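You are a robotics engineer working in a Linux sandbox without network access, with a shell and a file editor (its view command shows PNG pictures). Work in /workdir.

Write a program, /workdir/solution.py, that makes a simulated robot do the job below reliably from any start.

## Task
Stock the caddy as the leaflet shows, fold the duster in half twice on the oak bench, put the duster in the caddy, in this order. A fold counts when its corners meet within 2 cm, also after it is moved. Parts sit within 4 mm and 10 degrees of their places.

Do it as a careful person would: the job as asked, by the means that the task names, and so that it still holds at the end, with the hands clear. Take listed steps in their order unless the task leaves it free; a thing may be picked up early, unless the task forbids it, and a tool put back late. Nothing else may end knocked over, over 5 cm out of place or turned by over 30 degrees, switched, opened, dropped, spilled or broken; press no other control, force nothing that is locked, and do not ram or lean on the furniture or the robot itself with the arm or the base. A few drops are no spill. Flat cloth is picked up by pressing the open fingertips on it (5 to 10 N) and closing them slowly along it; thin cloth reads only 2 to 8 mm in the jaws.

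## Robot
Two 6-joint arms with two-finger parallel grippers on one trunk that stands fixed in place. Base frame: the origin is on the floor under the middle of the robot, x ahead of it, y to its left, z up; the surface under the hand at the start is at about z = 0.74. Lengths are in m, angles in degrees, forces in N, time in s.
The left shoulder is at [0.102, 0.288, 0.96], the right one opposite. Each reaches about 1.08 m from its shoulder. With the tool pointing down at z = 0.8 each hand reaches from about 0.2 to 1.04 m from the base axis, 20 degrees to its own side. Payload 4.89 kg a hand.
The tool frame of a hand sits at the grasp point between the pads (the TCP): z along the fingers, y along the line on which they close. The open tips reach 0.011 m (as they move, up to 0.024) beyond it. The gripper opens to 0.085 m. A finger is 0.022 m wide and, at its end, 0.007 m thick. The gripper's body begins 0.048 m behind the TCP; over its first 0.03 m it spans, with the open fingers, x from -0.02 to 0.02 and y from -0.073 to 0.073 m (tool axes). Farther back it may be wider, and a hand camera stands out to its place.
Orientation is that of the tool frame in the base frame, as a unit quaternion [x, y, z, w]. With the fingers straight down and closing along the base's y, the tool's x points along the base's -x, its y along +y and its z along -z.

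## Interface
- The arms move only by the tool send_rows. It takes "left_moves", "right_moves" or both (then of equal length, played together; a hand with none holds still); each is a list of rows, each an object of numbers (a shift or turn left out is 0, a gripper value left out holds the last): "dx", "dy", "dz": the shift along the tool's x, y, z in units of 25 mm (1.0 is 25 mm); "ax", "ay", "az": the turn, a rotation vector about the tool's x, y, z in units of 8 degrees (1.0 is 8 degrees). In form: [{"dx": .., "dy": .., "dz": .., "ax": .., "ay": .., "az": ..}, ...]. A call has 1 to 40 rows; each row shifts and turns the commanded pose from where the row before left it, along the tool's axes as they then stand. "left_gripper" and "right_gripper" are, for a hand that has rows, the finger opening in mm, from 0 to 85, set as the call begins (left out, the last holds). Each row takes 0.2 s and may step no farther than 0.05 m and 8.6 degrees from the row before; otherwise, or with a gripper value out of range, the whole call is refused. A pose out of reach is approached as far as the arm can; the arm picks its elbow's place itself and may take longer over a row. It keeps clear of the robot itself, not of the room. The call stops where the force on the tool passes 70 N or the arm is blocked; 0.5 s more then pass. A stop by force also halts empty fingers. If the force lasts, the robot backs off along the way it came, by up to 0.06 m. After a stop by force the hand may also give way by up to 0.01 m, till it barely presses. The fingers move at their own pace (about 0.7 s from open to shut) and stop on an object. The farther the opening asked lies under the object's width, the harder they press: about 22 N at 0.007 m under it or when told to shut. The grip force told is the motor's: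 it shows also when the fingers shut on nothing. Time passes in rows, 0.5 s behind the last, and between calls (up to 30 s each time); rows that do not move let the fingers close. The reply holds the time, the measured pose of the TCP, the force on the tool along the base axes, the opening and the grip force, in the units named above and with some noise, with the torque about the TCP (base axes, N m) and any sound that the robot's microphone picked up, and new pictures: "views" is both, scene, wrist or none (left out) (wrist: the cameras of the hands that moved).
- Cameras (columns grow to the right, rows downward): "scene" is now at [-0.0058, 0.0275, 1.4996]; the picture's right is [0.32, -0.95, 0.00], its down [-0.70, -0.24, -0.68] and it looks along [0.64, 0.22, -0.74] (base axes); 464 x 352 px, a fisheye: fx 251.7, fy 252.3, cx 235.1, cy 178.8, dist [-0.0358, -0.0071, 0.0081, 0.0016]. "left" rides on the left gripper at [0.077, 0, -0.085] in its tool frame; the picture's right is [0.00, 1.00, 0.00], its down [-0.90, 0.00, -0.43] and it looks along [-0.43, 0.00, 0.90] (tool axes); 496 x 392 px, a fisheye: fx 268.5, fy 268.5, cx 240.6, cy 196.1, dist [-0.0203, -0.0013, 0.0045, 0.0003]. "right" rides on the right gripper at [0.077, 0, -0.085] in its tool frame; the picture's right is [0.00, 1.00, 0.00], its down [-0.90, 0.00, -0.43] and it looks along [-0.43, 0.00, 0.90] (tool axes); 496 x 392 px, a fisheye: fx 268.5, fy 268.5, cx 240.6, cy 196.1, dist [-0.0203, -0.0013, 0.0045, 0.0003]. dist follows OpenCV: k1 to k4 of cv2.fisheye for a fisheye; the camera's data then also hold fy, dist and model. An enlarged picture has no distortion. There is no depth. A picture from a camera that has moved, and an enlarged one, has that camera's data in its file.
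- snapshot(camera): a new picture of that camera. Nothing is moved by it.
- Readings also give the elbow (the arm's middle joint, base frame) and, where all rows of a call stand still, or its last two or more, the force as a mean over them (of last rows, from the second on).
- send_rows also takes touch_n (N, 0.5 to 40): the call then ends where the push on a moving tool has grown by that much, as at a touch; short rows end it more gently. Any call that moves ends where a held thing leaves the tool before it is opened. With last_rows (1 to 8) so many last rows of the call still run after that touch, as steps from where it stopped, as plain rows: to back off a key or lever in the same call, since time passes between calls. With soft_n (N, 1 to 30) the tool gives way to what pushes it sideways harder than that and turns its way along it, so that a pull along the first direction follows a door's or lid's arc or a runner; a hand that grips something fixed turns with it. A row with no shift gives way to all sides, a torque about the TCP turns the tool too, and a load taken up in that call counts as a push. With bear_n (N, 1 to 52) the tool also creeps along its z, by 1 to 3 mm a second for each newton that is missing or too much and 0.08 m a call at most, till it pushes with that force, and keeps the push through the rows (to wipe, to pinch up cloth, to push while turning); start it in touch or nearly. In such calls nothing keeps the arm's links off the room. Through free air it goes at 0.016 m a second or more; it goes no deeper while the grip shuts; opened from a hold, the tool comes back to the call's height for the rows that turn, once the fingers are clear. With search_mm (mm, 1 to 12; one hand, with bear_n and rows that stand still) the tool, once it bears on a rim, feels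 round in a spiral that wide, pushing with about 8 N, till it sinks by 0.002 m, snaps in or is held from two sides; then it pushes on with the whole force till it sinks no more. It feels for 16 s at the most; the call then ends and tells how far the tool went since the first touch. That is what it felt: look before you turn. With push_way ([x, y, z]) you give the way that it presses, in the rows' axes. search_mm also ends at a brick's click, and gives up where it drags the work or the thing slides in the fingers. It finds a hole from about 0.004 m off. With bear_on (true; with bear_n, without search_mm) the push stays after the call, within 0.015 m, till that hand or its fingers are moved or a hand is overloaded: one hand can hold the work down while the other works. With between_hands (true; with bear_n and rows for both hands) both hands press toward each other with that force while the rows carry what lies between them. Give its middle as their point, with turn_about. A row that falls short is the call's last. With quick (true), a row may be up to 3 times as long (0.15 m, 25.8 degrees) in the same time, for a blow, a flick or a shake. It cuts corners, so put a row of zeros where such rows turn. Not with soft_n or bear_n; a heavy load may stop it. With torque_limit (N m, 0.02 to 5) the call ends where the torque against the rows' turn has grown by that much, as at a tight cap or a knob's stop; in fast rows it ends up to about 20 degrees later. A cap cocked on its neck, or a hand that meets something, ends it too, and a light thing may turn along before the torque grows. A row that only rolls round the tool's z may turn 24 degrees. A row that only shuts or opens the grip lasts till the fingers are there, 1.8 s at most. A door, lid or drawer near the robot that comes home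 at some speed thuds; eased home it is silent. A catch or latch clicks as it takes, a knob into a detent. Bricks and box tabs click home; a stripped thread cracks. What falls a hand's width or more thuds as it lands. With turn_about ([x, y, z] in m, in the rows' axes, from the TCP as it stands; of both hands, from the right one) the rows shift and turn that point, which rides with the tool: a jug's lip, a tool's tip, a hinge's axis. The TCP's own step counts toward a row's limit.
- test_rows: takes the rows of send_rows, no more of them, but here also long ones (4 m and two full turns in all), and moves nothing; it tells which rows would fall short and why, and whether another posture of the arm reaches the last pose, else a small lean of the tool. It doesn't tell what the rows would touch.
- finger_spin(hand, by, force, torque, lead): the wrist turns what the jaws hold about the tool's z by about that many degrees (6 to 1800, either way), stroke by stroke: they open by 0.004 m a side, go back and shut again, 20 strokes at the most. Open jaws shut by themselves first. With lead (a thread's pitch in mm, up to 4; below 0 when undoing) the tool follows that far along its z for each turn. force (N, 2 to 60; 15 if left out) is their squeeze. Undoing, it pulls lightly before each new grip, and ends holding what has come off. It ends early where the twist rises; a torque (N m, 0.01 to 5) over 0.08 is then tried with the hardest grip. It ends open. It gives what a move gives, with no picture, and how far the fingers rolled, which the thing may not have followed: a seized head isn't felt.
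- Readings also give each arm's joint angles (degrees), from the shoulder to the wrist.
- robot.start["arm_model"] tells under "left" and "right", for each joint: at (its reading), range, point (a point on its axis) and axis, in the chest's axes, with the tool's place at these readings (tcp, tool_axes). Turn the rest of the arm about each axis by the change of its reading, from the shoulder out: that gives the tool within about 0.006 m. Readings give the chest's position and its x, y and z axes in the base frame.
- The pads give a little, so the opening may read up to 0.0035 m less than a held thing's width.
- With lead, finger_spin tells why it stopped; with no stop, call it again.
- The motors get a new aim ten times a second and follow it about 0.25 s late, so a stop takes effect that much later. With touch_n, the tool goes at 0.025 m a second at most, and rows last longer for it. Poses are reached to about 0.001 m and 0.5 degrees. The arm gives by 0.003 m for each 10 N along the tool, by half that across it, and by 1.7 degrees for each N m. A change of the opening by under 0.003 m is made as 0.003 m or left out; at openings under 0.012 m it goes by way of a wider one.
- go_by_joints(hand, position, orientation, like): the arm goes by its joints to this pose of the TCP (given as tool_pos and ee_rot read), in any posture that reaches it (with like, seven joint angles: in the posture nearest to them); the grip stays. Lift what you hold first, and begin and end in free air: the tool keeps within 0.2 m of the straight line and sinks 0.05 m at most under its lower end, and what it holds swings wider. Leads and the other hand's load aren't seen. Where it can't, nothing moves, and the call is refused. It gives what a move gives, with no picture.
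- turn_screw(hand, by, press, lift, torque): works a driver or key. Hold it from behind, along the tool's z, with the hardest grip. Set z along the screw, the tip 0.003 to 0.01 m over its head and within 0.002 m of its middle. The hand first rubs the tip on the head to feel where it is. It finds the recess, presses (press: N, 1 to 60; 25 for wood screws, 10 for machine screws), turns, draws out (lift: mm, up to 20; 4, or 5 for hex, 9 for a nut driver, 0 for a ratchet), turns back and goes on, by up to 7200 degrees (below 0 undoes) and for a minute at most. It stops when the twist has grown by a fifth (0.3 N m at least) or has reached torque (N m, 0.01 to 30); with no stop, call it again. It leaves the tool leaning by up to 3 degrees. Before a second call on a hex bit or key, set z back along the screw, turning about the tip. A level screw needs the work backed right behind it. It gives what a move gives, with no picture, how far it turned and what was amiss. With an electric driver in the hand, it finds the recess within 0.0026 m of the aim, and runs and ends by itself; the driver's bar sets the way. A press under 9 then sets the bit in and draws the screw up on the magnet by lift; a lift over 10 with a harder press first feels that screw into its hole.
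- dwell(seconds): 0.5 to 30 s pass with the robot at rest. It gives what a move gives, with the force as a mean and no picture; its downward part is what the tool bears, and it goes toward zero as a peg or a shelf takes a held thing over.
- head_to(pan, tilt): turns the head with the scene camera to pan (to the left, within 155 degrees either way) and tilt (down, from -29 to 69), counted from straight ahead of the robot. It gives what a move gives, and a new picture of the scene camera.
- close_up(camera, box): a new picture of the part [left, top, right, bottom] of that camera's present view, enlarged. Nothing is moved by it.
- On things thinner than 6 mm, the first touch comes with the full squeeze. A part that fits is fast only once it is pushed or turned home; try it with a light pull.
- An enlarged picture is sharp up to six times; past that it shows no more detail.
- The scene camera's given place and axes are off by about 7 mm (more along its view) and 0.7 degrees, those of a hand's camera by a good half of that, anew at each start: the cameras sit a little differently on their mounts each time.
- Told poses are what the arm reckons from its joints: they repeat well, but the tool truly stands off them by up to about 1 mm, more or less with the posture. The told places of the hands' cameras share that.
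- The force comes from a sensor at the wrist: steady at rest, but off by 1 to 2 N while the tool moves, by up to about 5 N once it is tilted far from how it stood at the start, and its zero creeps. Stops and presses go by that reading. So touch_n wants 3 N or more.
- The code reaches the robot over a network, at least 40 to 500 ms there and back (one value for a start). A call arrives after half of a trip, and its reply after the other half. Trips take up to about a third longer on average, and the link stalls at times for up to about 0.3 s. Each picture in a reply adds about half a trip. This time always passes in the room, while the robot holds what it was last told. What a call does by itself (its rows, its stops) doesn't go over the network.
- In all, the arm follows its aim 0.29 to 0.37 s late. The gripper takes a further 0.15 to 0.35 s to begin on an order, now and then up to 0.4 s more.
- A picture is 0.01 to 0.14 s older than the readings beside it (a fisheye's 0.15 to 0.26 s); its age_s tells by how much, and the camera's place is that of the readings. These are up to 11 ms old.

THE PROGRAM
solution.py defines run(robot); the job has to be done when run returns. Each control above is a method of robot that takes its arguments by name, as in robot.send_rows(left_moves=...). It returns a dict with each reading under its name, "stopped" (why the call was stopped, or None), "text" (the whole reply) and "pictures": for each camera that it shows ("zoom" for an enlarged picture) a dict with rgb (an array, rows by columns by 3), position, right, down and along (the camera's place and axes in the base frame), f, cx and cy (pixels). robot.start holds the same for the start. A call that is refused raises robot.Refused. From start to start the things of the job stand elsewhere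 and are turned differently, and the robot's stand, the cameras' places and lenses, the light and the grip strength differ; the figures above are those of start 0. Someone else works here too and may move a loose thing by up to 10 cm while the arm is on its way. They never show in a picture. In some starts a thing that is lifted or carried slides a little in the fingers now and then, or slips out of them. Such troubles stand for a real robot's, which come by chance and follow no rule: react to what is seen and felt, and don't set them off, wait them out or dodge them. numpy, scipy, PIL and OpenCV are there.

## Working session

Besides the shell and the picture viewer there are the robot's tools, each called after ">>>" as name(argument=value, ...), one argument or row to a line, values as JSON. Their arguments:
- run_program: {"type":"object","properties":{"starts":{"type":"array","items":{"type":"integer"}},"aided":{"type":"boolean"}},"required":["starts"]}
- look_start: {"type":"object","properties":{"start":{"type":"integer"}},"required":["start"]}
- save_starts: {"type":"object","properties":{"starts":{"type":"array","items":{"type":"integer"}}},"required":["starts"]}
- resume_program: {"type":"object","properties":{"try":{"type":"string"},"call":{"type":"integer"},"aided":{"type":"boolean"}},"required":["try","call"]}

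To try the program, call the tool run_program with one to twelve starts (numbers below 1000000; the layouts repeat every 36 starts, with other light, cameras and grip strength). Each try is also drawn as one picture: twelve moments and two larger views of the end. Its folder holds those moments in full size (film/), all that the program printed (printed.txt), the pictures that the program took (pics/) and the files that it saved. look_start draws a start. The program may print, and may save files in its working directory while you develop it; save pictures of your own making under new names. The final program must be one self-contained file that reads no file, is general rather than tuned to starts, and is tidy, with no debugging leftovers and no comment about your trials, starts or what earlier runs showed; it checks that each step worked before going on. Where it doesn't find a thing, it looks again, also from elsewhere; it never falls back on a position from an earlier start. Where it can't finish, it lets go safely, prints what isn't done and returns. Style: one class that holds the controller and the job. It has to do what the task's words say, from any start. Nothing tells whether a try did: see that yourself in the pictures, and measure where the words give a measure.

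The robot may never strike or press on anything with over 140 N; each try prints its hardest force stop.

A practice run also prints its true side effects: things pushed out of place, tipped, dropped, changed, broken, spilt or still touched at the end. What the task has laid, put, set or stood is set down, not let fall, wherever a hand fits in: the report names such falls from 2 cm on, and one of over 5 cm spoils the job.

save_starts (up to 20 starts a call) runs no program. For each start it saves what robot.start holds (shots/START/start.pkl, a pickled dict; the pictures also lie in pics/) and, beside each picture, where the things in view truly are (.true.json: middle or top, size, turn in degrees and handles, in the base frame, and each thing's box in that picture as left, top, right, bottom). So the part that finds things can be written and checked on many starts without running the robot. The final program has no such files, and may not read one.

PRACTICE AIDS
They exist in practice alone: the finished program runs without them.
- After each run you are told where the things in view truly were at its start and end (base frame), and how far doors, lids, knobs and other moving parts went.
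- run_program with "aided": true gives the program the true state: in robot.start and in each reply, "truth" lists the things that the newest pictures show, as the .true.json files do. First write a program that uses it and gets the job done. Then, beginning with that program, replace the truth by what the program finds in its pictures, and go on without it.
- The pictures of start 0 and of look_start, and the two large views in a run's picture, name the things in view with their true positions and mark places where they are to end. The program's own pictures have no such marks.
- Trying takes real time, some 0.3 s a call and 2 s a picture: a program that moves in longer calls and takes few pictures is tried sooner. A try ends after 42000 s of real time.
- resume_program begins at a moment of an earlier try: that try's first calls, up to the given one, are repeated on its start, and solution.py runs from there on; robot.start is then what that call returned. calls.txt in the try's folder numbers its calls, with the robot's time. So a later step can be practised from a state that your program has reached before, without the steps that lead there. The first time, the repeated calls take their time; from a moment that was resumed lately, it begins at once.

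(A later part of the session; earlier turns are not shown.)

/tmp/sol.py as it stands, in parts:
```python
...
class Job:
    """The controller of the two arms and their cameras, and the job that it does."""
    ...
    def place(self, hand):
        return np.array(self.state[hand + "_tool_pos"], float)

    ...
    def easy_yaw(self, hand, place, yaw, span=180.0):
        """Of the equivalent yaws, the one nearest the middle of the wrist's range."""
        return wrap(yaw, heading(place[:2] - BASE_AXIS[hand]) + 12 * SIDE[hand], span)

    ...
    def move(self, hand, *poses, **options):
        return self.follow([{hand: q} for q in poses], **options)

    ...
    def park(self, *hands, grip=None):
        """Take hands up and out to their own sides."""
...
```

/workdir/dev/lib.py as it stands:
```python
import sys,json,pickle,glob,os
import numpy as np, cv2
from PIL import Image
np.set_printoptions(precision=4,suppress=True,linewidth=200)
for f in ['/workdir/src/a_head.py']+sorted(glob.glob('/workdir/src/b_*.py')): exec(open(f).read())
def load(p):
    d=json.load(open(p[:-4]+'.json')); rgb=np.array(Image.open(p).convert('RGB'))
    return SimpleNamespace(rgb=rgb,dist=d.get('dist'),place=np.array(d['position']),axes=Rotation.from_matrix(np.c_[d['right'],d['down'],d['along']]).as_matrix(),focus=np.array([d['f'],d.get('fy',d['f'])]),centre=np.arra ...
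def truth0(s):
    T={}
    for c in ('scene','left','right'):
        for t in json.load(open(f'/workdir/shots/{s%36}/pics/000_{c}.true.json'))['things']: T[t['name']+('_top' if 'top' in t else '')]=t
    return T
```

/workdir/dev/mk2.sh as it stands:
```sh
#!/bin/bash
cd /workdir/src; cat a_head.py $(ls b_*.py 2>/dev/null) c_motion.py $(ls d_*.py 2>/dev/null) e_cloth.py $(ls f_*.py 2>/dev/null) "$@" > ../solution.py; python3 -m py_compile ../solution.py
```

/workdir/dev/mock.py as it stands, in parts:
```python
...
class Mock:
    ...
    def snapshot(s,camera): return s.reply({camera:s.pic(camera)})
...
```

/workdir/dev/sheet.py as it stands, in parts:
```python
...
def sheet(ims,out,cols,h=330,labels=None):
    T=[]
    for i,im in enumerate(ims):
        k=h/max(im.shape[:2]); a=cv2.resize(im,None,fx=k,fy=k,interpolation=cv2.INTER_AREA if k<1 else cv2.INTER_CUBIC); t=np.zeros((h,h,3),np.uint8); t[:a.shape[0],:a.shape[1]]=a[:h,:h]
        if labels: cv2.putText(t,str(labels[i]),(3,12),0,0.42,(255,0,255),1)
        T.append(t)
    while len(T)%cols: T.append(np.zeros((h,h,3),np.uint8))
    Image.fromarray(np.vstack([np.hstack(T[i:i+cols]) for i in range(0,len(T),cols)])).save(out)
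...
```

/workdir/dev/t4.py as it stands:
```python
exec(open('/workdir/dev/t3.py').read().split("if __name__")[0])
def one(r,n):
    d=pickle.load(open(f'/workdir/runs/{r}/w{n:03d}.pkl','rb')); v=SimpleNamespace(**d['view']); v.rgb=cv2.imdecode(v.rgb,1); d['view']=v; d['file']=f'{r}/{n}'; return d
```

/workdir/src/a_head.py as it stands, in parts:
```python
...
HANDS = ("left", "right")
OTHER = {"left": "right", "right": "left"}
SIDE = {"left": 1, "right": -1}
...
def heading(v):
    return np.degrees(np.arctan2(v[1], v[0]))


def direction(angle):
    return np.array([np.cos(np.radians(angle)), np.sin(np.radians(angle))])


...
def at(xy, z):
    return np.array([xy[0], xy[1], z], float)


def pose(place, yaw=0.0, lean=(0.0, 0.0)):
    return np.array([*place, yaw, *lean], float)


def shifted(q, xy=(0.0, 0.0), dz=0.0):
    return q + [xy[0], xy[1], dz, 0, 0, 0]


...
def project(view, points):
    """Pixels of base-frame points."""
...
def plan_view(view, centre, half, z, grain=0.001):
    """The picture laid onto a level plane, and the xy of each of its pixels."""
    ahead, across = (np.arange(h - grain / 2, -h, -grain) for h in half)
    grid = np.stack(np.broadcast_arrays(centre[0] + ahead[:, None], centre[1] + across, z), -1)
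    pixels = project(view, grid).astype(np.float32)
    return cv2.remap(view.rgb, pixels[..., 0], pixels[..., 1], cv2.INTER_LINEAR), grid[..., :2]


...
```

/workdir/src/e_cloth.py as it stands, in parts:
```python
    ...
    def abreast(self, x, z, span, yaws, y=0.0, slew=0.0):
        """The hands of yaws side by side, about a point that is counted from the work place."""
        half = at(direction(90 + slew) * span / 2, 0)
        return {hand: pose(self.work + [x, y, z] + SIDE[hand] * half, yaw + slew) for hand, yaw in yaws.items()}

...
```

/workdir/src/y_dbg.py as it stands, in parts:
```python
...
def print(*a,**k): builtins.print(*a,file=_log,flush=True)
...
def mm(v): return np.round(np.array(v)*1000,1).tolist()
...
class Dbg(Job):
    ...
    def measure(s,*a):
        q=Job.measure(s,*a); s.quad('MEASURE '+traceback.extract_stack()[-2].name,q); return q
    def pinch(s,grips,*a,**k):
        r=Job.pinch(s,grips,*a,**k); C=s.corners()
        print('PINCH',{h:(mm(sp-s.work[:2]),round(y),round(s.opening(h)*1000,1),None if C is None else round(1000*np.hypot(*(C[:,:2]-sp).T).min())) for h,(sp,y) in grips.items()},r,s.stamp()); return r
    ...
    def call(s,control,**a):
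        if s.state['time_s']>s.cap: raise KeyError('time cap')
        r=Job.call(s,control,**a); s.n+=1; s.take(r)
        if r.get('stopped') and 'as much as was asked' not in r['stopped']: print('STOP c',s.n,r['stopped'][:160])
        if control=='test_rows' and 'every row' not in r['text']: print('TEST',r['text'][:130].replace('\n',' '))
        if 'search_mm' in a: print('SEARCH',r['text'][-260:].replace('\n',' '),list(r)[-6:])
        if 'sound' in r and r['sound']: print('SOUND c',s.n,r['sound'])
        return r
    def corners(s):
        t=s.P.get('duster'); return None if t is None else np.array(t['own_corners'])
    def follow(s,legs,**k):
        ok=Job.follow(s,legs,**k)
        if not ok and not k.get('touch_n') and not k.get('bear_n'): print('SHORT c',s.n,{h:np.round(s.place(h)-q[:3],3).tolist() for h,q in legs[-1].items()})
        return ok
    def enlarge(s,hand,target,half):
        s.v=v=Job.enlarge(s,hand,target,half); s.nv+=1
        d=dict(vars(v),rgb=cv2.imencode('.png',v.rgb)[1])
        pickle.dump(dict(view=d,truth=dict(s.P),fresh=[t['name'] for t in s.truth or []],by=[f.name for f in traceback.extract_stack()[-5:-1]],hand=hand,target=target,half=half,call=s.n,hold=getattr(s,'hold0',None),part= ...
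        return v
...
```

```bash
cd /workdir; cat > dev/cl.py <<'EOF'
import sys,re,glob
for f in sorted(glob.glob(f'/workdir/runs/{sys.argv[1]}*/log.txt')):
    L=open(f).read().split('\n'); print('==',f.split('/')[-2],[l for l in L if l.startswith(('WIDE','TROUBLE','VAR'))],'areas',[l.split()[2][2:5] for l in L if l.startswith('SURVEY')])
    idx=[i for i,l in enumerate(L) if l.startswith('MEASURE')]; sh=[i for i,l in enumerate(L) if l.startswith('SHEET') and any(m.startswith('MEASURE first') for m in L[i:i+7] ) ]
    for i in sorted(sh+idx):
        l=L[i]; e=re.search(r'edges (\[.*?\]) stray (\S+) gaps (\[.*?\])',l); d=re.search(r'02,13 (\[.*?\]).*c (\d+) w (\d+)',L[i+1])
        print('  ',l.split(' edges')[0].replace('MEASURE ','')[:6].ljust(6),[round(x) for x in eval(e.group(1))],'stray',round(float(e.group(2))),'gaps',[round(x) for x in eval(e.group(3))],'D',d and d.group(1),d and 'c'+d.group(2)+' w'+d.group(3))
EOF
python dev/cl.py 028
```

```text
== 028_start180 ['WIDE 50'] areas ['020', '030', '048', '072', '071', '097', '050', '026', '027']
   first_ [320, 153, 314, 163] stray 7 gaps [8, 4, 3, 2] D [17, 316, 13, 313, 321, 307] c120 w18
   second [173, 171, 158, 156] stray 16 gaps [10, 20, 6, 2] D [11, 27, 57, 20, 37, 30] c133 w19
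   stow   [179, 174, 165, 143] stray 18 gaps [18, 8, 11, 10] D [30, 16, 70, 37, 34, 63] c146 w20
== 028_start181 ['WIDE 50'] areas ['020', '042', '074', '089', '050', '026', '026']
   first_ [318, 158, 316, 160] stray 6 gaps [2, 7, 3, 1] D [316, 12, 316, 7, 320, 312] c86 w16
   second [172, 170, 155, 158] stray 12 gaps [7, 15, 4, 2] D [19, 21, 10, 33, 35, 20] c99 w17
   stow   [160, 172, 173, 147] stray 18 gaps [10, 13, 13, 19] D [22, 71, 10, 74, 79, 65] c112 w18
== 028_start184 ['WIDE 50'] areas ['020', '025', '063', '089', '050', '026', '026']
   first_ [316, 158, 314, 160] stray 4 gaps [5, 3, 2, 2] D [3, 315, 5, 316, 316, 315] c86 w16
   second [174, 170, 159, 156] stray 14 gaps [8, 16, 8, 1] D [18, 23, 25, 10, 34, 16] c99 w17
   stow   [164, 154, 161, 173] stray 13 gaps [16, 5, 3, 10] D [4, 22, 21, 5, 23, 8] c112 w18
== 028_start185 ['WIDE 50'] areas ['020', '026', '059', '090', '051', '027', '026']
   first_ [323, 156, 318, 163] stray 7 gaps [6, 10, 4, 1] D [11, 315, 12, 314, 322, 307] c86 w16
   second [174, 175, 153, 163] stray 16 gaps [8, 18, 5, 0] D [25, 22, 53, 14, 40, 37] c99 w17
   stow   [173, 164, 162, 157] stray 13 gaps [14, 3, 9, 5] D [10, 10, 58, 52, 8, 63] c112 w18
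== 028_start187 ['WIDE 50'] areas ['020', '026', '050', '048', '081', '096', '050', '027', '029']
   first_ [322, 154, 311, 161] stray 7 gaps [8, 9, 3, 4] D [12, 314, 9, 314, 322, 306] c120 w18
   second [181, 169, 158, 159] stray 13 gaps [11, 15, 6, 2] D [36, 3, 22, 27, 39, 19] c133 w19
   stow   [242, 156, 209, 166] stray 32 gaps [69, 8, 46, 11] D [170, 5, 133, 49, 173, 129] c146 w20
== 028_start191 ['WIDE 50'] areas ['020', '025', '071', '079', '078', '084', '088', '050', '026', '025']
   first_ [319, 158, 315, 160] stray 7 gaps [6, 10, 2, 1] D [309, 10, 313, 5, 317, 305] c137 w19
   second [163, 173, 161, 158] stray 16 gaps [5, 19, 8, 1] D [13, 28, 7, 35, 36, 28] c150 w20
   stow   [176, 154, 153, 164] stray 13 gaps [17, 8, 0, 1] D [11, 24, 18, 44, 28, 38] c163 w21
== 028_start199 ['WIDE 50'] areas ['019', '027', '047', '084', '049', '026', '025']
   first_ [322, 156, 313, 160] stray 6 gaps [7, 8, 2, 1] D [303, 6, 303, 8, 302, 304] c86 w16
   second [175, 158, 155, 166] stray 17 gaps [12, 19, 6, 3] D [38, 5, 28, 44, 41, 28] c99 w17
   stow   [163, 157, 155, 172] stray 14 gaps [17, 7, 2, 6] D [39, 3, 28, 47, 38, 27] c112 w18
== 028_start200 ['WIDE 50'] areas ['018', '027', '039', '080', '096', '049', '026', '027']
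   first_ [317, 160, 312, 158] stray 6 gaps [9, 8, 1, 2] D [312, 6, 310, 6, 315, 307] c103 w17
   second [169, 167, 162, 160] stray 16 gaps [3, 22, 5, 6] D [11, 51, 21, 20, 39, 31] c116 w18
   stow   [162, 170, 161, 168] stray 18 gaps [20, 11, 8, 11] D [9, 50, 35, 27, 58, 23] c129 w19
== 028_start201 ['WIDE 50'] areas ['024', '027', '046', '049', '077', '089', '051', '025', '025']
   first_ [324, 158, 315, 164] stray 5 gaps [6, 4, 2, 1] D [8, 314, 4, 314, 317, 311] c120 w18
   second [164, 163, 154, 160] stray 3 gaps [1, 4, 2, 2] D [9, 4, 15, 15, 10, 18] c133 w19
   stow   [161, 153, 156, 162] stray 4 gaps [5, 1, 0, 2] D [12, 7, 10, 15, 11, 17] c146 w20
== 028_start202 ['WIDE 50'] areas ['024', '033', '078', '099', '051', '026', '026']
   first_ [319, 160, 318, 162] stray 3 gaps [4, 3, 2, 0] D [4, 316, 6, 316, 318, 314] c86 w16
   second [174, 168, 155, 162] stray 12 gaps [8, 14, 6, 3] D [5, 23, 32, 14, 19, 14] c99 w17
   stow   [175, 170, 161, 143] stray 15 gaps [18, 10, 7, 6] D [43, 14, 63, 27, 52, 56] c112 w18
== 028_start203 ['WIDE 50'] areas ['018', '027', '074', '087', '049', '026', '025']
   first_ [317, 159, 311, 159] stray 6 gaps [8, 5, 2, 2] D [10, 310, 9, 314, 316, 308] c86 w16
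   second [177, 171, 155, 155] stray 15 gaps [10, 18, 5, 1] D [16, 26, 32, 6, 35, 15] c99 w17
   stow   [167, 152, 154, 170] stray 13 gaps [17, 2, 1, 4] D [9, 20, 36, 21, 19, 26] c112 w18
== 028_start210 ['WIDE 50'] areas ['019', '026', '065', '088', '084', '050', '026', '027']
   first_ [322, 158, 318, 162] stray 9 gaps [4, 13, 0, 1] D [315, 6, 311, 13, 320, 306] c103 w17
   second [167, 173, 158, 157] stray 13 gaps [5, 16, 4, 1] D [12, 31, 16, 31, 37, 26] c116 w18
   stow   [214, 184, 195, 164] stray 22 gaps [10, 53, 3, 28] D [9, 153, 16, 138, 149, 141] c129 w19
```

```bash
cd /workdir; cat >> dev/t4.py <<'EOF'
def plan(w,half=0.13,z=0.745,corners=True,grain=0.0008,centre=None):
    v=w['view']; c=w['target'] if centre is None else centre; pic,grid=m.plan_view(v,c,(half,half),z,grain); pic=pic.copy()
    if corners:
        for i,p in enumerate(w['truth']['duster']['own_corners']):
            p=np.array(p); q=v.place+(p-v.place)*(z-v.place[2])/(p[2]-v.place[2]); cv2.circle(pic,(int((c[1]+half-q[1])/grain),int((c[0]+half-q[0])/grain)),3,[(255,0,0),(0,160,0),(0,0,255),(255,0,255)][i],-1)
    return pic
def nv(r): return len(glob.glob(f'/workdir/runs/{r}/w*.pkl'))
EOF
python - <<'EOF'
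exec(open('/workdir/dev/t4.py').read())
ims=[];lab=[]
for s in (180,181,184,185,201,202):
    r=f'028_start{s}'; n=nv(r)
    for k,h in ((n-2,0.19),(n-1,0.125),(n,0.125)):
        w=one(r,k); ims.append(plan(w,h)); lab.append(w['file'][9:])
sheet(ims,'/tmp/a.png',6,300,lab)
EOF
```

```text
(no output)
```

View /tmp/a.png

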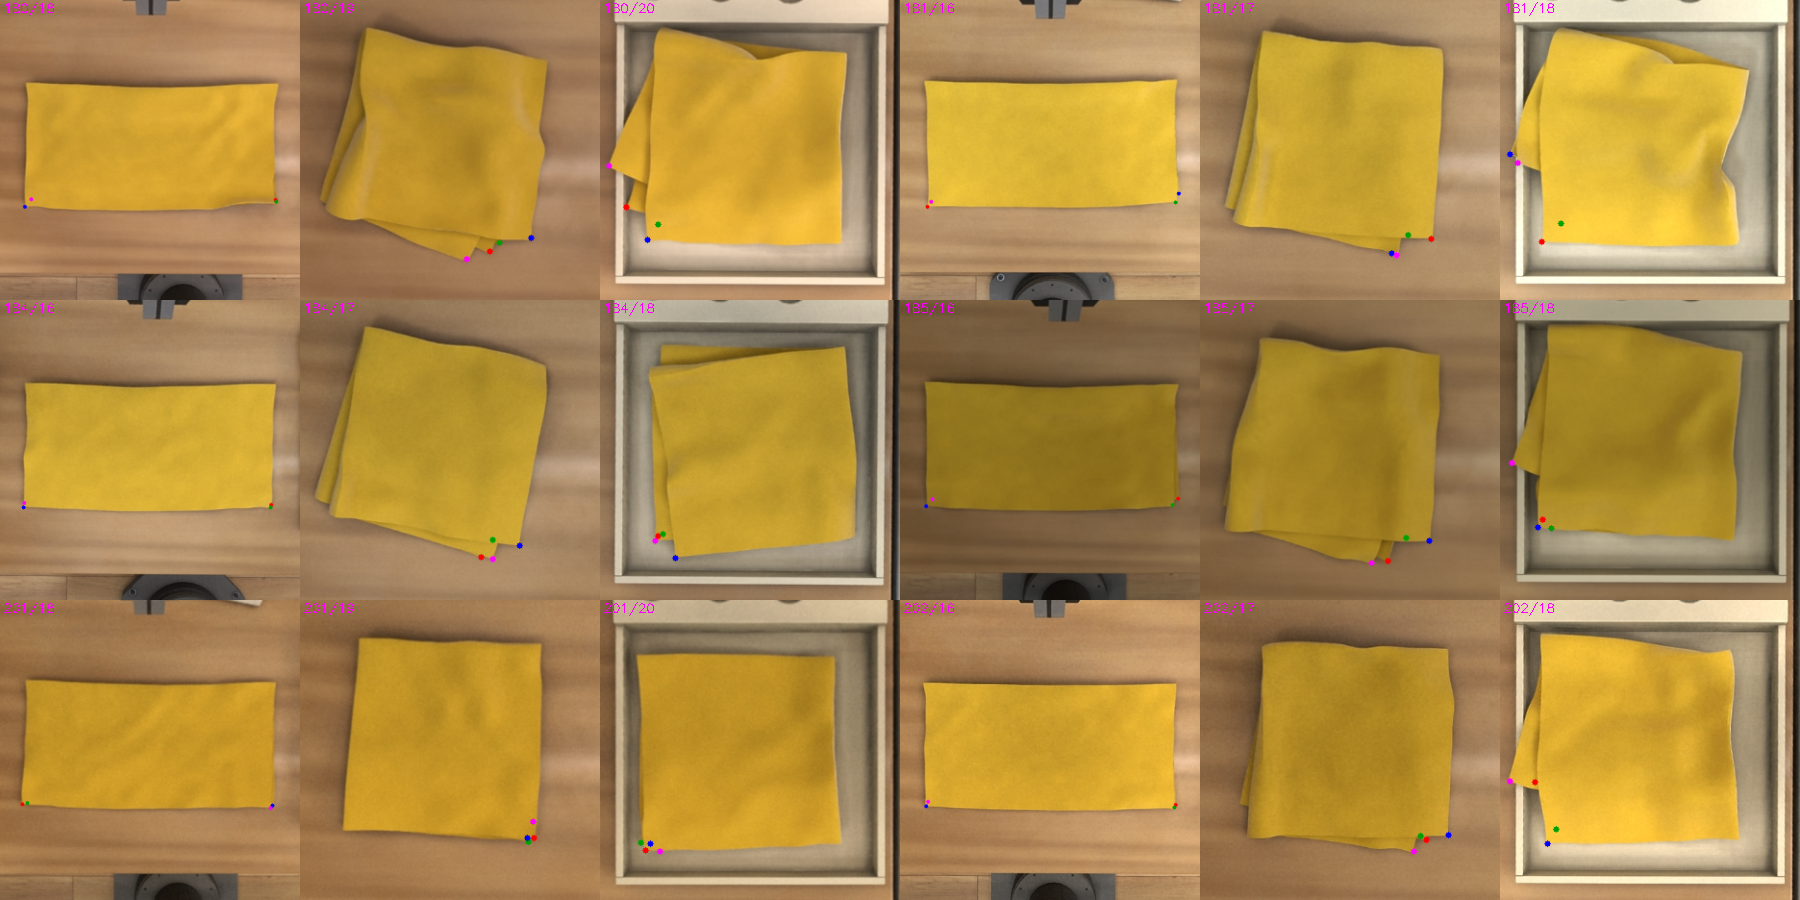

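```bash
cd /workdir; ls runs/028_start184 runs/028_start184/pics | head -50 | tr '\n' ' '; cat > dev/mkres.py <<'EOF'
import sys,glob,json,pickle,numpy as np
T=[]
for pat in sys.argv[1:]:
  for r in sorted(glob.glob(f'/workdir/runs/{pat}*')):
    f=sorted(glob.glob(r+'/w*.pkl'))[-1]; d=pickle.load(open(f,'rb')); j=json.load(open(sorted(glob.glob(r+'/pics/000_left.json'))[0]))
    R=lambda a:np.round(a,5).tolist()
    T.append(dict(key=[j['f'],j['cx'],j['cy']],caddy=R(d['caddy']),work=R(d['work']),edge=float(d['edge']),board=R(d['board']),mount={h:R(v) for h,v in d['mount'].items()}))
open('/workdir/src/y_state.py','w').write('STATES='+repr(T)+'''
class Rob:
    def __init__(s,r): s.r=r; s.start=dict(r.start); s.start['pictures']={h:r.snapshot(camera=h)['pictures'][h] for h in HANDS}
    def __getattr__(s,k): return getattr(s.r,k)
def resumed(robot,cls=None):
    rb=Rob(robot); s=(cls or Dbg)(rb); p=rb.start['pictures']['left']
    st=min(STATES,key=lambda t:np.abs(np.subtract(t['key'],[p['f'],p['cx'],p['cy']])).sum())
    s.caddy,s.work,s.board=(np.array(st[k]) for k in('caddy','work','board')); s.edge=st['edge']; s.mount={h:np.array(v) for h,v in st['mount'].items()}
    s.call('dwell',seconds=0.5); return s
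def shot(s,tag,hand=None,half=0.13,dz=-0.08):
    """scene zoom on what hangs under the right hand; true corners in the tool frame"""
    c=s.place('right')+[0,0,dz]
    if hand: v=s.enlarge(hand,c,(half,)*3)
    else:
        if not hasattr(s,'scene'): s.scene=s.call('snapshot',camera='scene')['pictures']['scene']
        p=s.scene; w=SimpleNamespace(dist=p['dist'],place=np.array(p['position']),axes=np.c_[p['right'],p['down'],p['along']],focus=np.array([p['f'],p['fy']]),centre=np.array([p['cx'],p['cy']]))
        px=project(w,c); b=np.clip([px[0]-55,px[1]-50,px[0]+55,px[1]+50],0,[464,352,464,352]).astype(int).tolist(); v=SimpleNamespace(rgb=s.call('close_up',camera='scene',box=b)['pictures']['zoom']['rgb'])
    s.k+=1; Image.fromarray(v.rgb).save(f's{s.k:02d}_{tag}.png'); C=s.corners()
    print('SHOT',tag,mm(C-s.place('right')),'maxd',round(1000*np.linalg.norm(C[:,None]-C,axis=-1).max()))
''')
EOF
python dev/mkres.py 028; cat > src/z5.py <<'EOF'
def run(robot):
    s=resumed(robot)
    try:
        strip=s.measure((-0.01, 0), (0.15, 0.21), 0.38, 0.003); c=strip.corners.mean(0)
        s.park('left','right')
        for ang in (90,45,0):
          for far in HANDS if ang==90 else ('left',):
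            res=[]
            for l1,l2,side in ((0,0,0),(10,10,0),(20,20,0),(0,20,0),(0,30,0),(10,10,15),(0,0,20),(30,30,0)):
                u=direction(90-ang)*(1 if far=='left' else 1); g={}
                for h,sg,l in ((far,1,l1),(OTHER[far],-1,l2)):
                    yaw=s.easy_yaw(h,c,heading(-u*sg),360)
                    g[h]=pose(at(c+u*sg*0.058,0.765),yaw,u*sg*l+np.array([0,SIDE[h]*side]))
                legs=[{h:pose(at(q[:2]+[0,0.15*SIDE[h]]+(q[:2]-c)*1.5,0.92),q[3],q[4:]) for h,q in g.items()},{h:shifted(q,dz=0.1) for h,q in g.items()},g]
                rows=s.rows(legs,0.2,45); t=Job.call(s,'test_rows',**{h+'_moves':p for h,p in rows.items()})['text']
                print('T',ang,far,l1,l2,side,{h:round(q[3]) for h,q in g.items()},len(rows['left']),t[:170].replace('\n',' '))
        near_left, near_right, far_right, far_left = strip.corners
        yaw = heading(near_left + far_left - near_right - far_right) - 90
        s.pinch({"right": (c, yaw)}, 50, 9); shot(s,'pinched',dz=0)
        s.move('left',pose(at(c+[0,0.33],0.88),-90,(0,60)),grip=85)
        s.move('right',shifted(s.pose("right"), dz=0.08),step=0.025); shot(s,'half','left')
        s.move('right',shifted(s.pose("right"), dz=0.09),step=0.025,rest=2); shot(s,'up','left');  shot(s,'up')
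        s.follow([s.abreast(-0.1, 0.21, 0, {"right": 90})],step=0.025, rest=2); shot(s,'turned','left'); shot(s,'turned')
        s.follow([s.abreast(-0.2, z, 0, {"right": 90}) for z in (0.21,0.09)], step=0.035); shot(s,'low')
        for x,z in [(-0.15, 0.055), (-0.09, 0.045), (0.06, 0.031)]:
            s.follow([s.abreast(x, z, 0, {"right": 90})], step=0.025); shot(s,'drag',dz=-0.03)
    except Exception: print(traceback.format_exc()); raise
EOF
bash dev/mk2.sh y_dbg.py y_state.py z5.py
```

```text
runs/028_start184: calls.txt film film.png log.txt pics printed.txt solution.py w001.pkl w002.pkl w003.pkl w004.pkl w005.pkl w006.pkl w007.pkl w008.pkl w009.pkl w010.pkl w011.pkl w012.pkl w013.pkl w014.pkl w015.pkl w016.pkl w017.pkl w018.pkl  runs/028_start184/pics: 000_left.json 000_left.png 000_right.json 000_right.png 000_scene.json 000_scene.png 004_zoom.json 004_zoom.png 006_zoom.json 006_zoom.png 009_zoom.json 009_zoom.png 011_zoom.json 011_zoom.png 014_zoom.json 014_zoom.png 018_zoom.json 018_zoom.png 020_zoom.json 020_zoom.png 023_zoom.json 023_zoom.png 
```

>>> resume_program(
  try="028_start184",
  call=86,
  aided=true,
)

```text
start 184: the program ran to its end; ended at 249 s after 62 calls; force stops 0; side effects: duster is still touched; picture: runs/029_start184/film.png
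truly, at the start (base frame, m): stubby brush middle [0.639, 0.45, 0.786], turned -144.0 degrees; air puffer middle [0.513, 0.48, 0.795], turned -8.0 degrees; cleaner bottle middle [0.668, 0.387, 0.785], turned 97.0 degrees; swab tube middle [0.597, 0.461, 0.783], turned 119.0 degrees; duster middle [0.718, 0.129, 0.762], its own corners [[0.663, 0.102, 0.741], [0.637, 0.184, 0.741], [0.799, 0.139, 0.741], [0.748, 0.027, 0.741]], 22% lying open; caddy top [0.621, -0.175, 0.746], turned -90.0 degrees; cleaning job board middle [0.623, 0.431, 0.744], turned -103.0 degrees; caddy middle [0.648, -0.175, 0.755], turned -90.0 degrees
truly, at the end (base frame, m): stubby brush middle [0.639, 0.45, 0.786], turned -144.0 degrees; air puffer middle [0.513, 0.48, 0.795], turned -8.0 degrees; cleaner bottle middle [0.668, 0.387, 0.785], turned 97.0 degrees; swab tube middle [0.597, 0.461, 0.783], turned 119.0 degrees; duster middle [0.518, 0.122, 0.745], its own corners [[0.447, 0.049, 0.741], [0.447, 0.055, 0.739], [0.45, 0.036, 0.744], [0.446, 0.045, 0.742]], 25% lying open; oak bench top [0.778, 0.13, 0.74], turned -90.0 degrees; caddy top [0.621, -0.175, 0.746], turned -90.0 degrees; cleaning job board middle [0.623, 0.431, 0.744], turned -103.0 degrees; caddy middle [0.648, -0.175, 0.755], turned -90.0 degrees; leaflet middle [0.958, 0.215, 0.873], turned -83.0 degrees
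```

```bash
cd /workdir; cut -c1-220 runs/029_start184/log.txt | grep -v "truth:"; python - <<'EOF'
exec(open('/workdir/dev/sheet.py').read())
F=sorted(glob.glob('/workdir/runs/029_start184/s*_*.png')); sheet([np.array(Image.open(f).convert('RGB')) for f in F],'/tmp/a.png',5,300,[f.split('/')[-1] for f in F])
EOF
```

```text
SURVEY area 0.0388 None t 204 real 582 c 3 w 1
MEASURE run edges [318.5, 123.3, 316.6, 123.0] stray 4.6 gaps [5.9, 3.3, 0.7, 0.1] rel [[16.6, 180.6], [16.3, -138.0], [139.5, -140.8], [139.5, 175.8]]
     TRUE [[21.0, -135.3, 1.0], [18.0, -134.3, 2.0], [18.0, 180.7, 3.0], [23.0, 180.7, 1.0]] d01,12,23,30,02,13 [3, 315, 5, 316, 316, 315] t 204 real 582 c 3 w 1
T 90 left 0 0 0 {'left': -180, 'right': 0} 6 left hand would fall short: row 4, 5 (row 4: joint 6 at its end (1 is at the shoulder); short by 0.008 m and 4.0 degrees; another posture of the arm reaches the last pose
T 90 left 10 10 0 {'left': -180, 'right': 0} 7 left hand would fall short: row 5 (row 5: joint 6 at its end (1 is at the shoulder); short by 0.008 m and 4.0 degrees; another posture of the arm reaches the last pose)
T 90 left 20 20 0 {'left': -180, 'right': 0} 7 left hand would fall short: row 5 (row 5: joint 6 at its end (1 is at the shoulder); short by 0.008 m and 4.0 degrees; another posture of the arm reaches the last pose)
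T 90 left 0 20 0 {'left': -180, 'right': 0} 6 left hand would fall short: row 4 (row 4: joint 6 at its end (1 is at the shoulder); short by 0.008 m and 4.0 degrees; another posture of the arm reaches the last pose)
T 90 left 0 30 0 {'left': -180, 'right': 0} 6 left hand would fall short: row 4 (row 4: joint 6 at its end (1 is at the shoulder); short by 0.008 m and 4.0 degrees; another posture of the arm reaches the last pose)
T 90 left 10 10 15 {'left': -180, 'right': 0} 7 left hand would fall short: row 5, 6 (row 5: joint 6 at its end (1 is at the shoulder); short by 0.025 m and 11.0 degrees; another posture of the arm reaches the last pos
T 90 left 0 0 20 {'left': -180, 'right': 0} 7 left hand would fall short: row 5, 6 (row 5: joint 6 at its end (1 is at the shoulder); short by 0.029 m and 12.0 degrees; another posture of the arm reaches the last pos
T 90 left 30 30 0 {'left': -180, 'right': 0} 7 left hand would fall short: row 5, 6 (row 5: joint 6 at its end (1 is at the shoulder); short by 0.008 m and 4.0 degrees; another posture of the arm reaches the last pose
T 90 right 0 0 0 {'right': 180, 'left': 0} 7 every row is in reach
T 90 right 10 10 0 {'right': 180, 'left': 0} 7 every row is in reach
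T 90 right 20 20 0 {'right': 180, 'left': 0} 7 every row is in reach
T 90 right 0 20 0 {'right': 180, 'left': 0} 7 every row is in reach
T 90 right 0 30 0 {'right': 180, 'left': 0} 7 every row is in reach
T 90 right 10 10 15 {'right': 180, 'left': 0} 7 every row is in reach
T 90 right 0 0 20 {'right': 180, 'left': 0} 7 every row is in reach
T 90 right 30 30 0 {'right': 180, 'left': 0} 7 right hand would fall short: row 5, 6 (row 5: joint 3 at its end (1 is at the shoulder); short by 0.018 m and 5.0 degrees; another posture of the arm reaches the last pos
T 45 left 0 0 0 {'left': -135, 'right': 45} 6 every row is in reach
T 45 left 10 10 0 {'left': -135, 'right': 45} 7 every row is in reach
T 45 left 20 20 0 {'left': -135, 'right': 45} 7 every row is in reach
T 45 left 0 20 0 {'left': -135, 'right': 45} 6 every row is in reach
T 45 left 0 30 0 {'left': -135, 'right': 45} 6 every row is in reach
T 45 left 10 10 15 {'left': -135, 'right': 45} 7 every row is in reach
T 45 left 0 0 20 {'left': -135, 'right': 45} 7 every row is in reach
T 45 left 30 30 0 {'left': -135, 'right': 45} 7 every row is in reach
T 0 left 0 0 0 {'left': -90, 'right': 90} 6 every row is in reach
T 0 left 10 10 0 {'left': -90, 'right': 90} 6 every row is in reach
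T 0 left 20 20 0 {'left': -90, 'right': 90} 6 every row is in reach
T 0 left 0 20 0 {'left': -90, 'right': 90} 6 every row is in reach
T 0 left 0 30 0 {'left': -90, 'right': 90} 6 every row is in reach
T 0 left 10 10 15 {'left': -90, 'right': 90} 6 every row is in reach
T 0 left 0 0 20 {'left': -90, 'right': 90} 6 every row is in reach
T 0 left 30 30 0 {'left': -90, 'right': 90} 6 every row is in reach
PINCH {'right': ([78.0, 19.4], 0, 5.6, 149)} ['right'] t 228 real 661 c 9 w 1
SHOT pinched [[-59.1, -136.5, -32.5], [-62.1, -135.5, -31.5], [-65.1, 141.5, -30.5], [-60.1, 141.5, -32.5]] maxd 278
SHOT half [[-61.2, -86.5, -112.9], [-64.2, -84.5, -112.9], [-75.2, 84.5, -110.9], [-70.2, 85.5, -112.9]] maxd 172
SHOT up [[-56.0, -0.2, -167.9], [-55.0, -7.2, -164.9], [-71.0, 15.8, -160.9], [-62.0, 0.8, -167.9]] maxd 28
SHOT up [[-56.0, -0.2, -167.9], [-56.0, -7.2, -164.9], [-72.0, 13.8, -160.9], [-61.0, 1.8, -168.9]] maxd 27
SHOT turned [[-5.9, -49.7, -169.7], [12.1, -46.7, -167.7], [-23.9, -70.7, -160.7], [-11.9, -57.7, -169.7]] maxd 44
SHOT turned [[0.1, -50.7, -169.7], [16.1, -46.7, -166.7], [-16.9, -70.7, -161.7], [-2.9, -57.7, -169.7]] maxd 41
SHOT low [[1.5, -50.6, -169.4], [19.5, -47.6, -166.4], [-15.5, -72.6, -161.4], [-3.5, -58.6, -169.4]] maxd 43
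SHOT drag [[-7.1, -50.3, -169.6], [8.9, -47.3, -167.6], [-25.1, -71.3, -159.6], [-12.1, -57.3, -169.6]] maxd 42
SHOT drag [[-7.7, -50.0, -169.4], [7.3, -46.0, -167.4], [-26.7, -71.0, -159.4], [-12.7, -58.0, -169.4]] maxd 43
SHOT drag [[-140.0, -62.3, -30.3], [-140.0, -56.3, -31.3], [-137.0, -75.3, -27.3], [-141.0, -66.3, -29.3]] maxd 20
```

View /tmp/a.png

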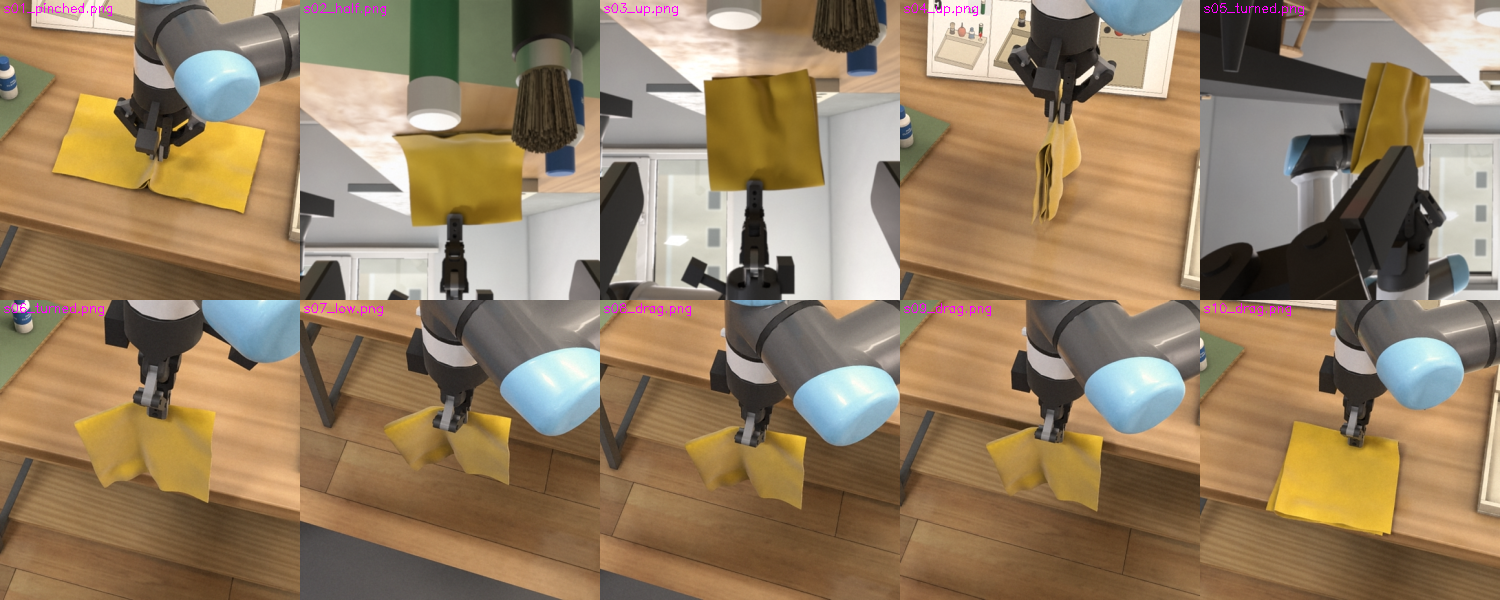

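```bash
cd /workdir; cat > dev/f1.py <<'EOF'
import sys,re,glob,numpy as np
for f in sorted(glob.glob(f'/workdir/runs/{sys.argv[1]}*/log.txt')):
    L=open(f).read().split('\n')
    for i in [i for i,l in enumerate(L) if l.startswith('MEASURE first')]:
        j=max(k for k in range(i) if L[k].startswith('SHEET')); p=max(k for k in range(i) if L[k].startswith('PINCH'))
        tr=lambda k:np.array(eval(re.search(r'TRUE (\[\[.*?\]\])',L[k+1]).group(1))); rel=np.array(eval(re.search(r'rel (\[\[.*?\]\])',L[j]).group(1)))
        C=tr(j); o=[np.hypot(*(C[:,:2]-r).T).argmin() for r in rel]; C=C[o]; E=tr(i)[o]; g=eval(re.search(r'(\{.*\})',L[p]).group(1))
        e=re.search(r'edges (\[.*?\]) stray (\S+) gaps (\[.*?\])',L[j])
        off=[g[h][0][0]-C[k,0] for h,k in(('left',0),('right',1))]
        print(f.split('/')[-2][-3:],np.round(eval(e.group(1))).astype(int),'gaps',np.round(eval(e.group(3))).astype(int),'true-meas near',np.round(C[:2,:2]-rel[:2]).astype(int).tolist(),'far',np.round(C[2:,:2]-rel[2:]).astype(int).tolist(),'off',np.round(off),'w',g['left'][2],g['right'][2],'far-near L',np.round(E[3]-E[0]).astype(int),'R',np.round(E[2]-E[1]).astype(int))
EOF
python dev/f1.py 028; python - <<'EOF'
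exec(open('/workdir/dev/t4.py').read())
ims=[];lab=[]
for s in (180,181,185,187,191,199,203,210):
    r=f'028_start{s}'; w=one(r,nv(r)-3); ims.append(plan(w,0.2,0.741,grain=0.001,centre=w['work']-[0.01,0,0])); lab.append(w['file'][9:])
sheet(ims,'/tmp/a.png',4,400,lab)
EOF
```

```text
180 [315 312 309 316] gaps [7 4 4 2] true-meas near [[5, 1], [8, 2]] far [[-5, -3], [1, -6]] off [155. 148.] w 2.8 2.3 far-near L [10 -8  0] R [  0  -6 -16]
181 [318 283 311 284] gaps [3 5 1 0] true-meas near [[2, -1], [5, 1]] far [[-20, -1], [-28, -7]] off [156. 154.] w 2.5 2.5 far-near L [ 6 -4 -2] R [11 -4  0]
184 [313 281 310 295] gaps [4 5 1 1] true-meas near [[2, 0], [3, 0]] far [[-26, 3], [9, -6]] off [157. 154.] w 2.4 2.4 far-near L [ 5  0 -2] R [ 3 -1 -1]
185 [314 286 317 288] gaps [4 5 6 3] true-meas near [[4, -1], [6, 0]] far [[-7, -2], [-12, -21]] off [154. 153.] w 2.2 3.0 far-near L [ 9 -8  0] R [ 8 -7  0]
187 [312 315 311 309] gaps [8 5 4 4] true-meas near [[12, 0], [5, -1]] far [[-7, -2], [7, -9]] off [146. 154.] w 2.5 2.5 far-near L [ 1 -8 -9] R [ 4 -8 -1]
191 [313 279 312 288] gaps [7 4 1 1] true-meas near [[9, -2], [1, 4]] far [[-12, 3], [-27, -4]] off [150. 157.] w 2.4 2.7 far-near L [ 1 -4 -2] R [ 6 -8 -1]
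199 [314 278 310 262] gaps [2 7 5 2] true-meas near [[1, 1], [8, 5]] far [[-20, -1], [-32, -17]] off [155. 152.] w 2.2 2.2 far-near L [ 4  2 -7] R [-3  1 -5]
200 [310 309 314 314] gaps [8 6 6 5] true-meas near [[6, -3], [10, 0]] far [[7, 7], [1, -10]] off [152. 149.] w 2.4 2.4 far-near L [ 2  5 -3] R [ 0  3 -5]
201 [313 289 314 280] gaps [6 3 1 3] true-meas near [[7, -1], [1, 0]] far [[-34, 2], [-16, -8]] off [152. 157.] w 2.8 2.8 far-near L [ 0 -3 -7] R [ 3 -3 -1]
202 [317 316 319 314] gaps [5 2 2 6] true-meas near [[2, -2], [3, -1]] far [[-3, 1], [-6, -6]] off [154. 156.] w 2.6 2.6 far-near L [ 6 -2 -1] R [ 3 -2 -1]
203 [317 284 302 284] gaps [9 3 4 3] true-meas near [[5, -5], [6, 0]] far [[-21, 1], [-32, -14]] off [153. 152.] w 2.4 2.4 far-near L [ 9 -2 -2] R [ 3 -6 -7]
210 [314 268 317 269] gaps [5 7 2 1] true-meas near [[4, -1], [6, 2]] far [[-36, 5], [-33, -5]] off [155. 152.] w 3.1 2.3 far-near L [ 3 -5 -2] R [ 9 -9  0]
```

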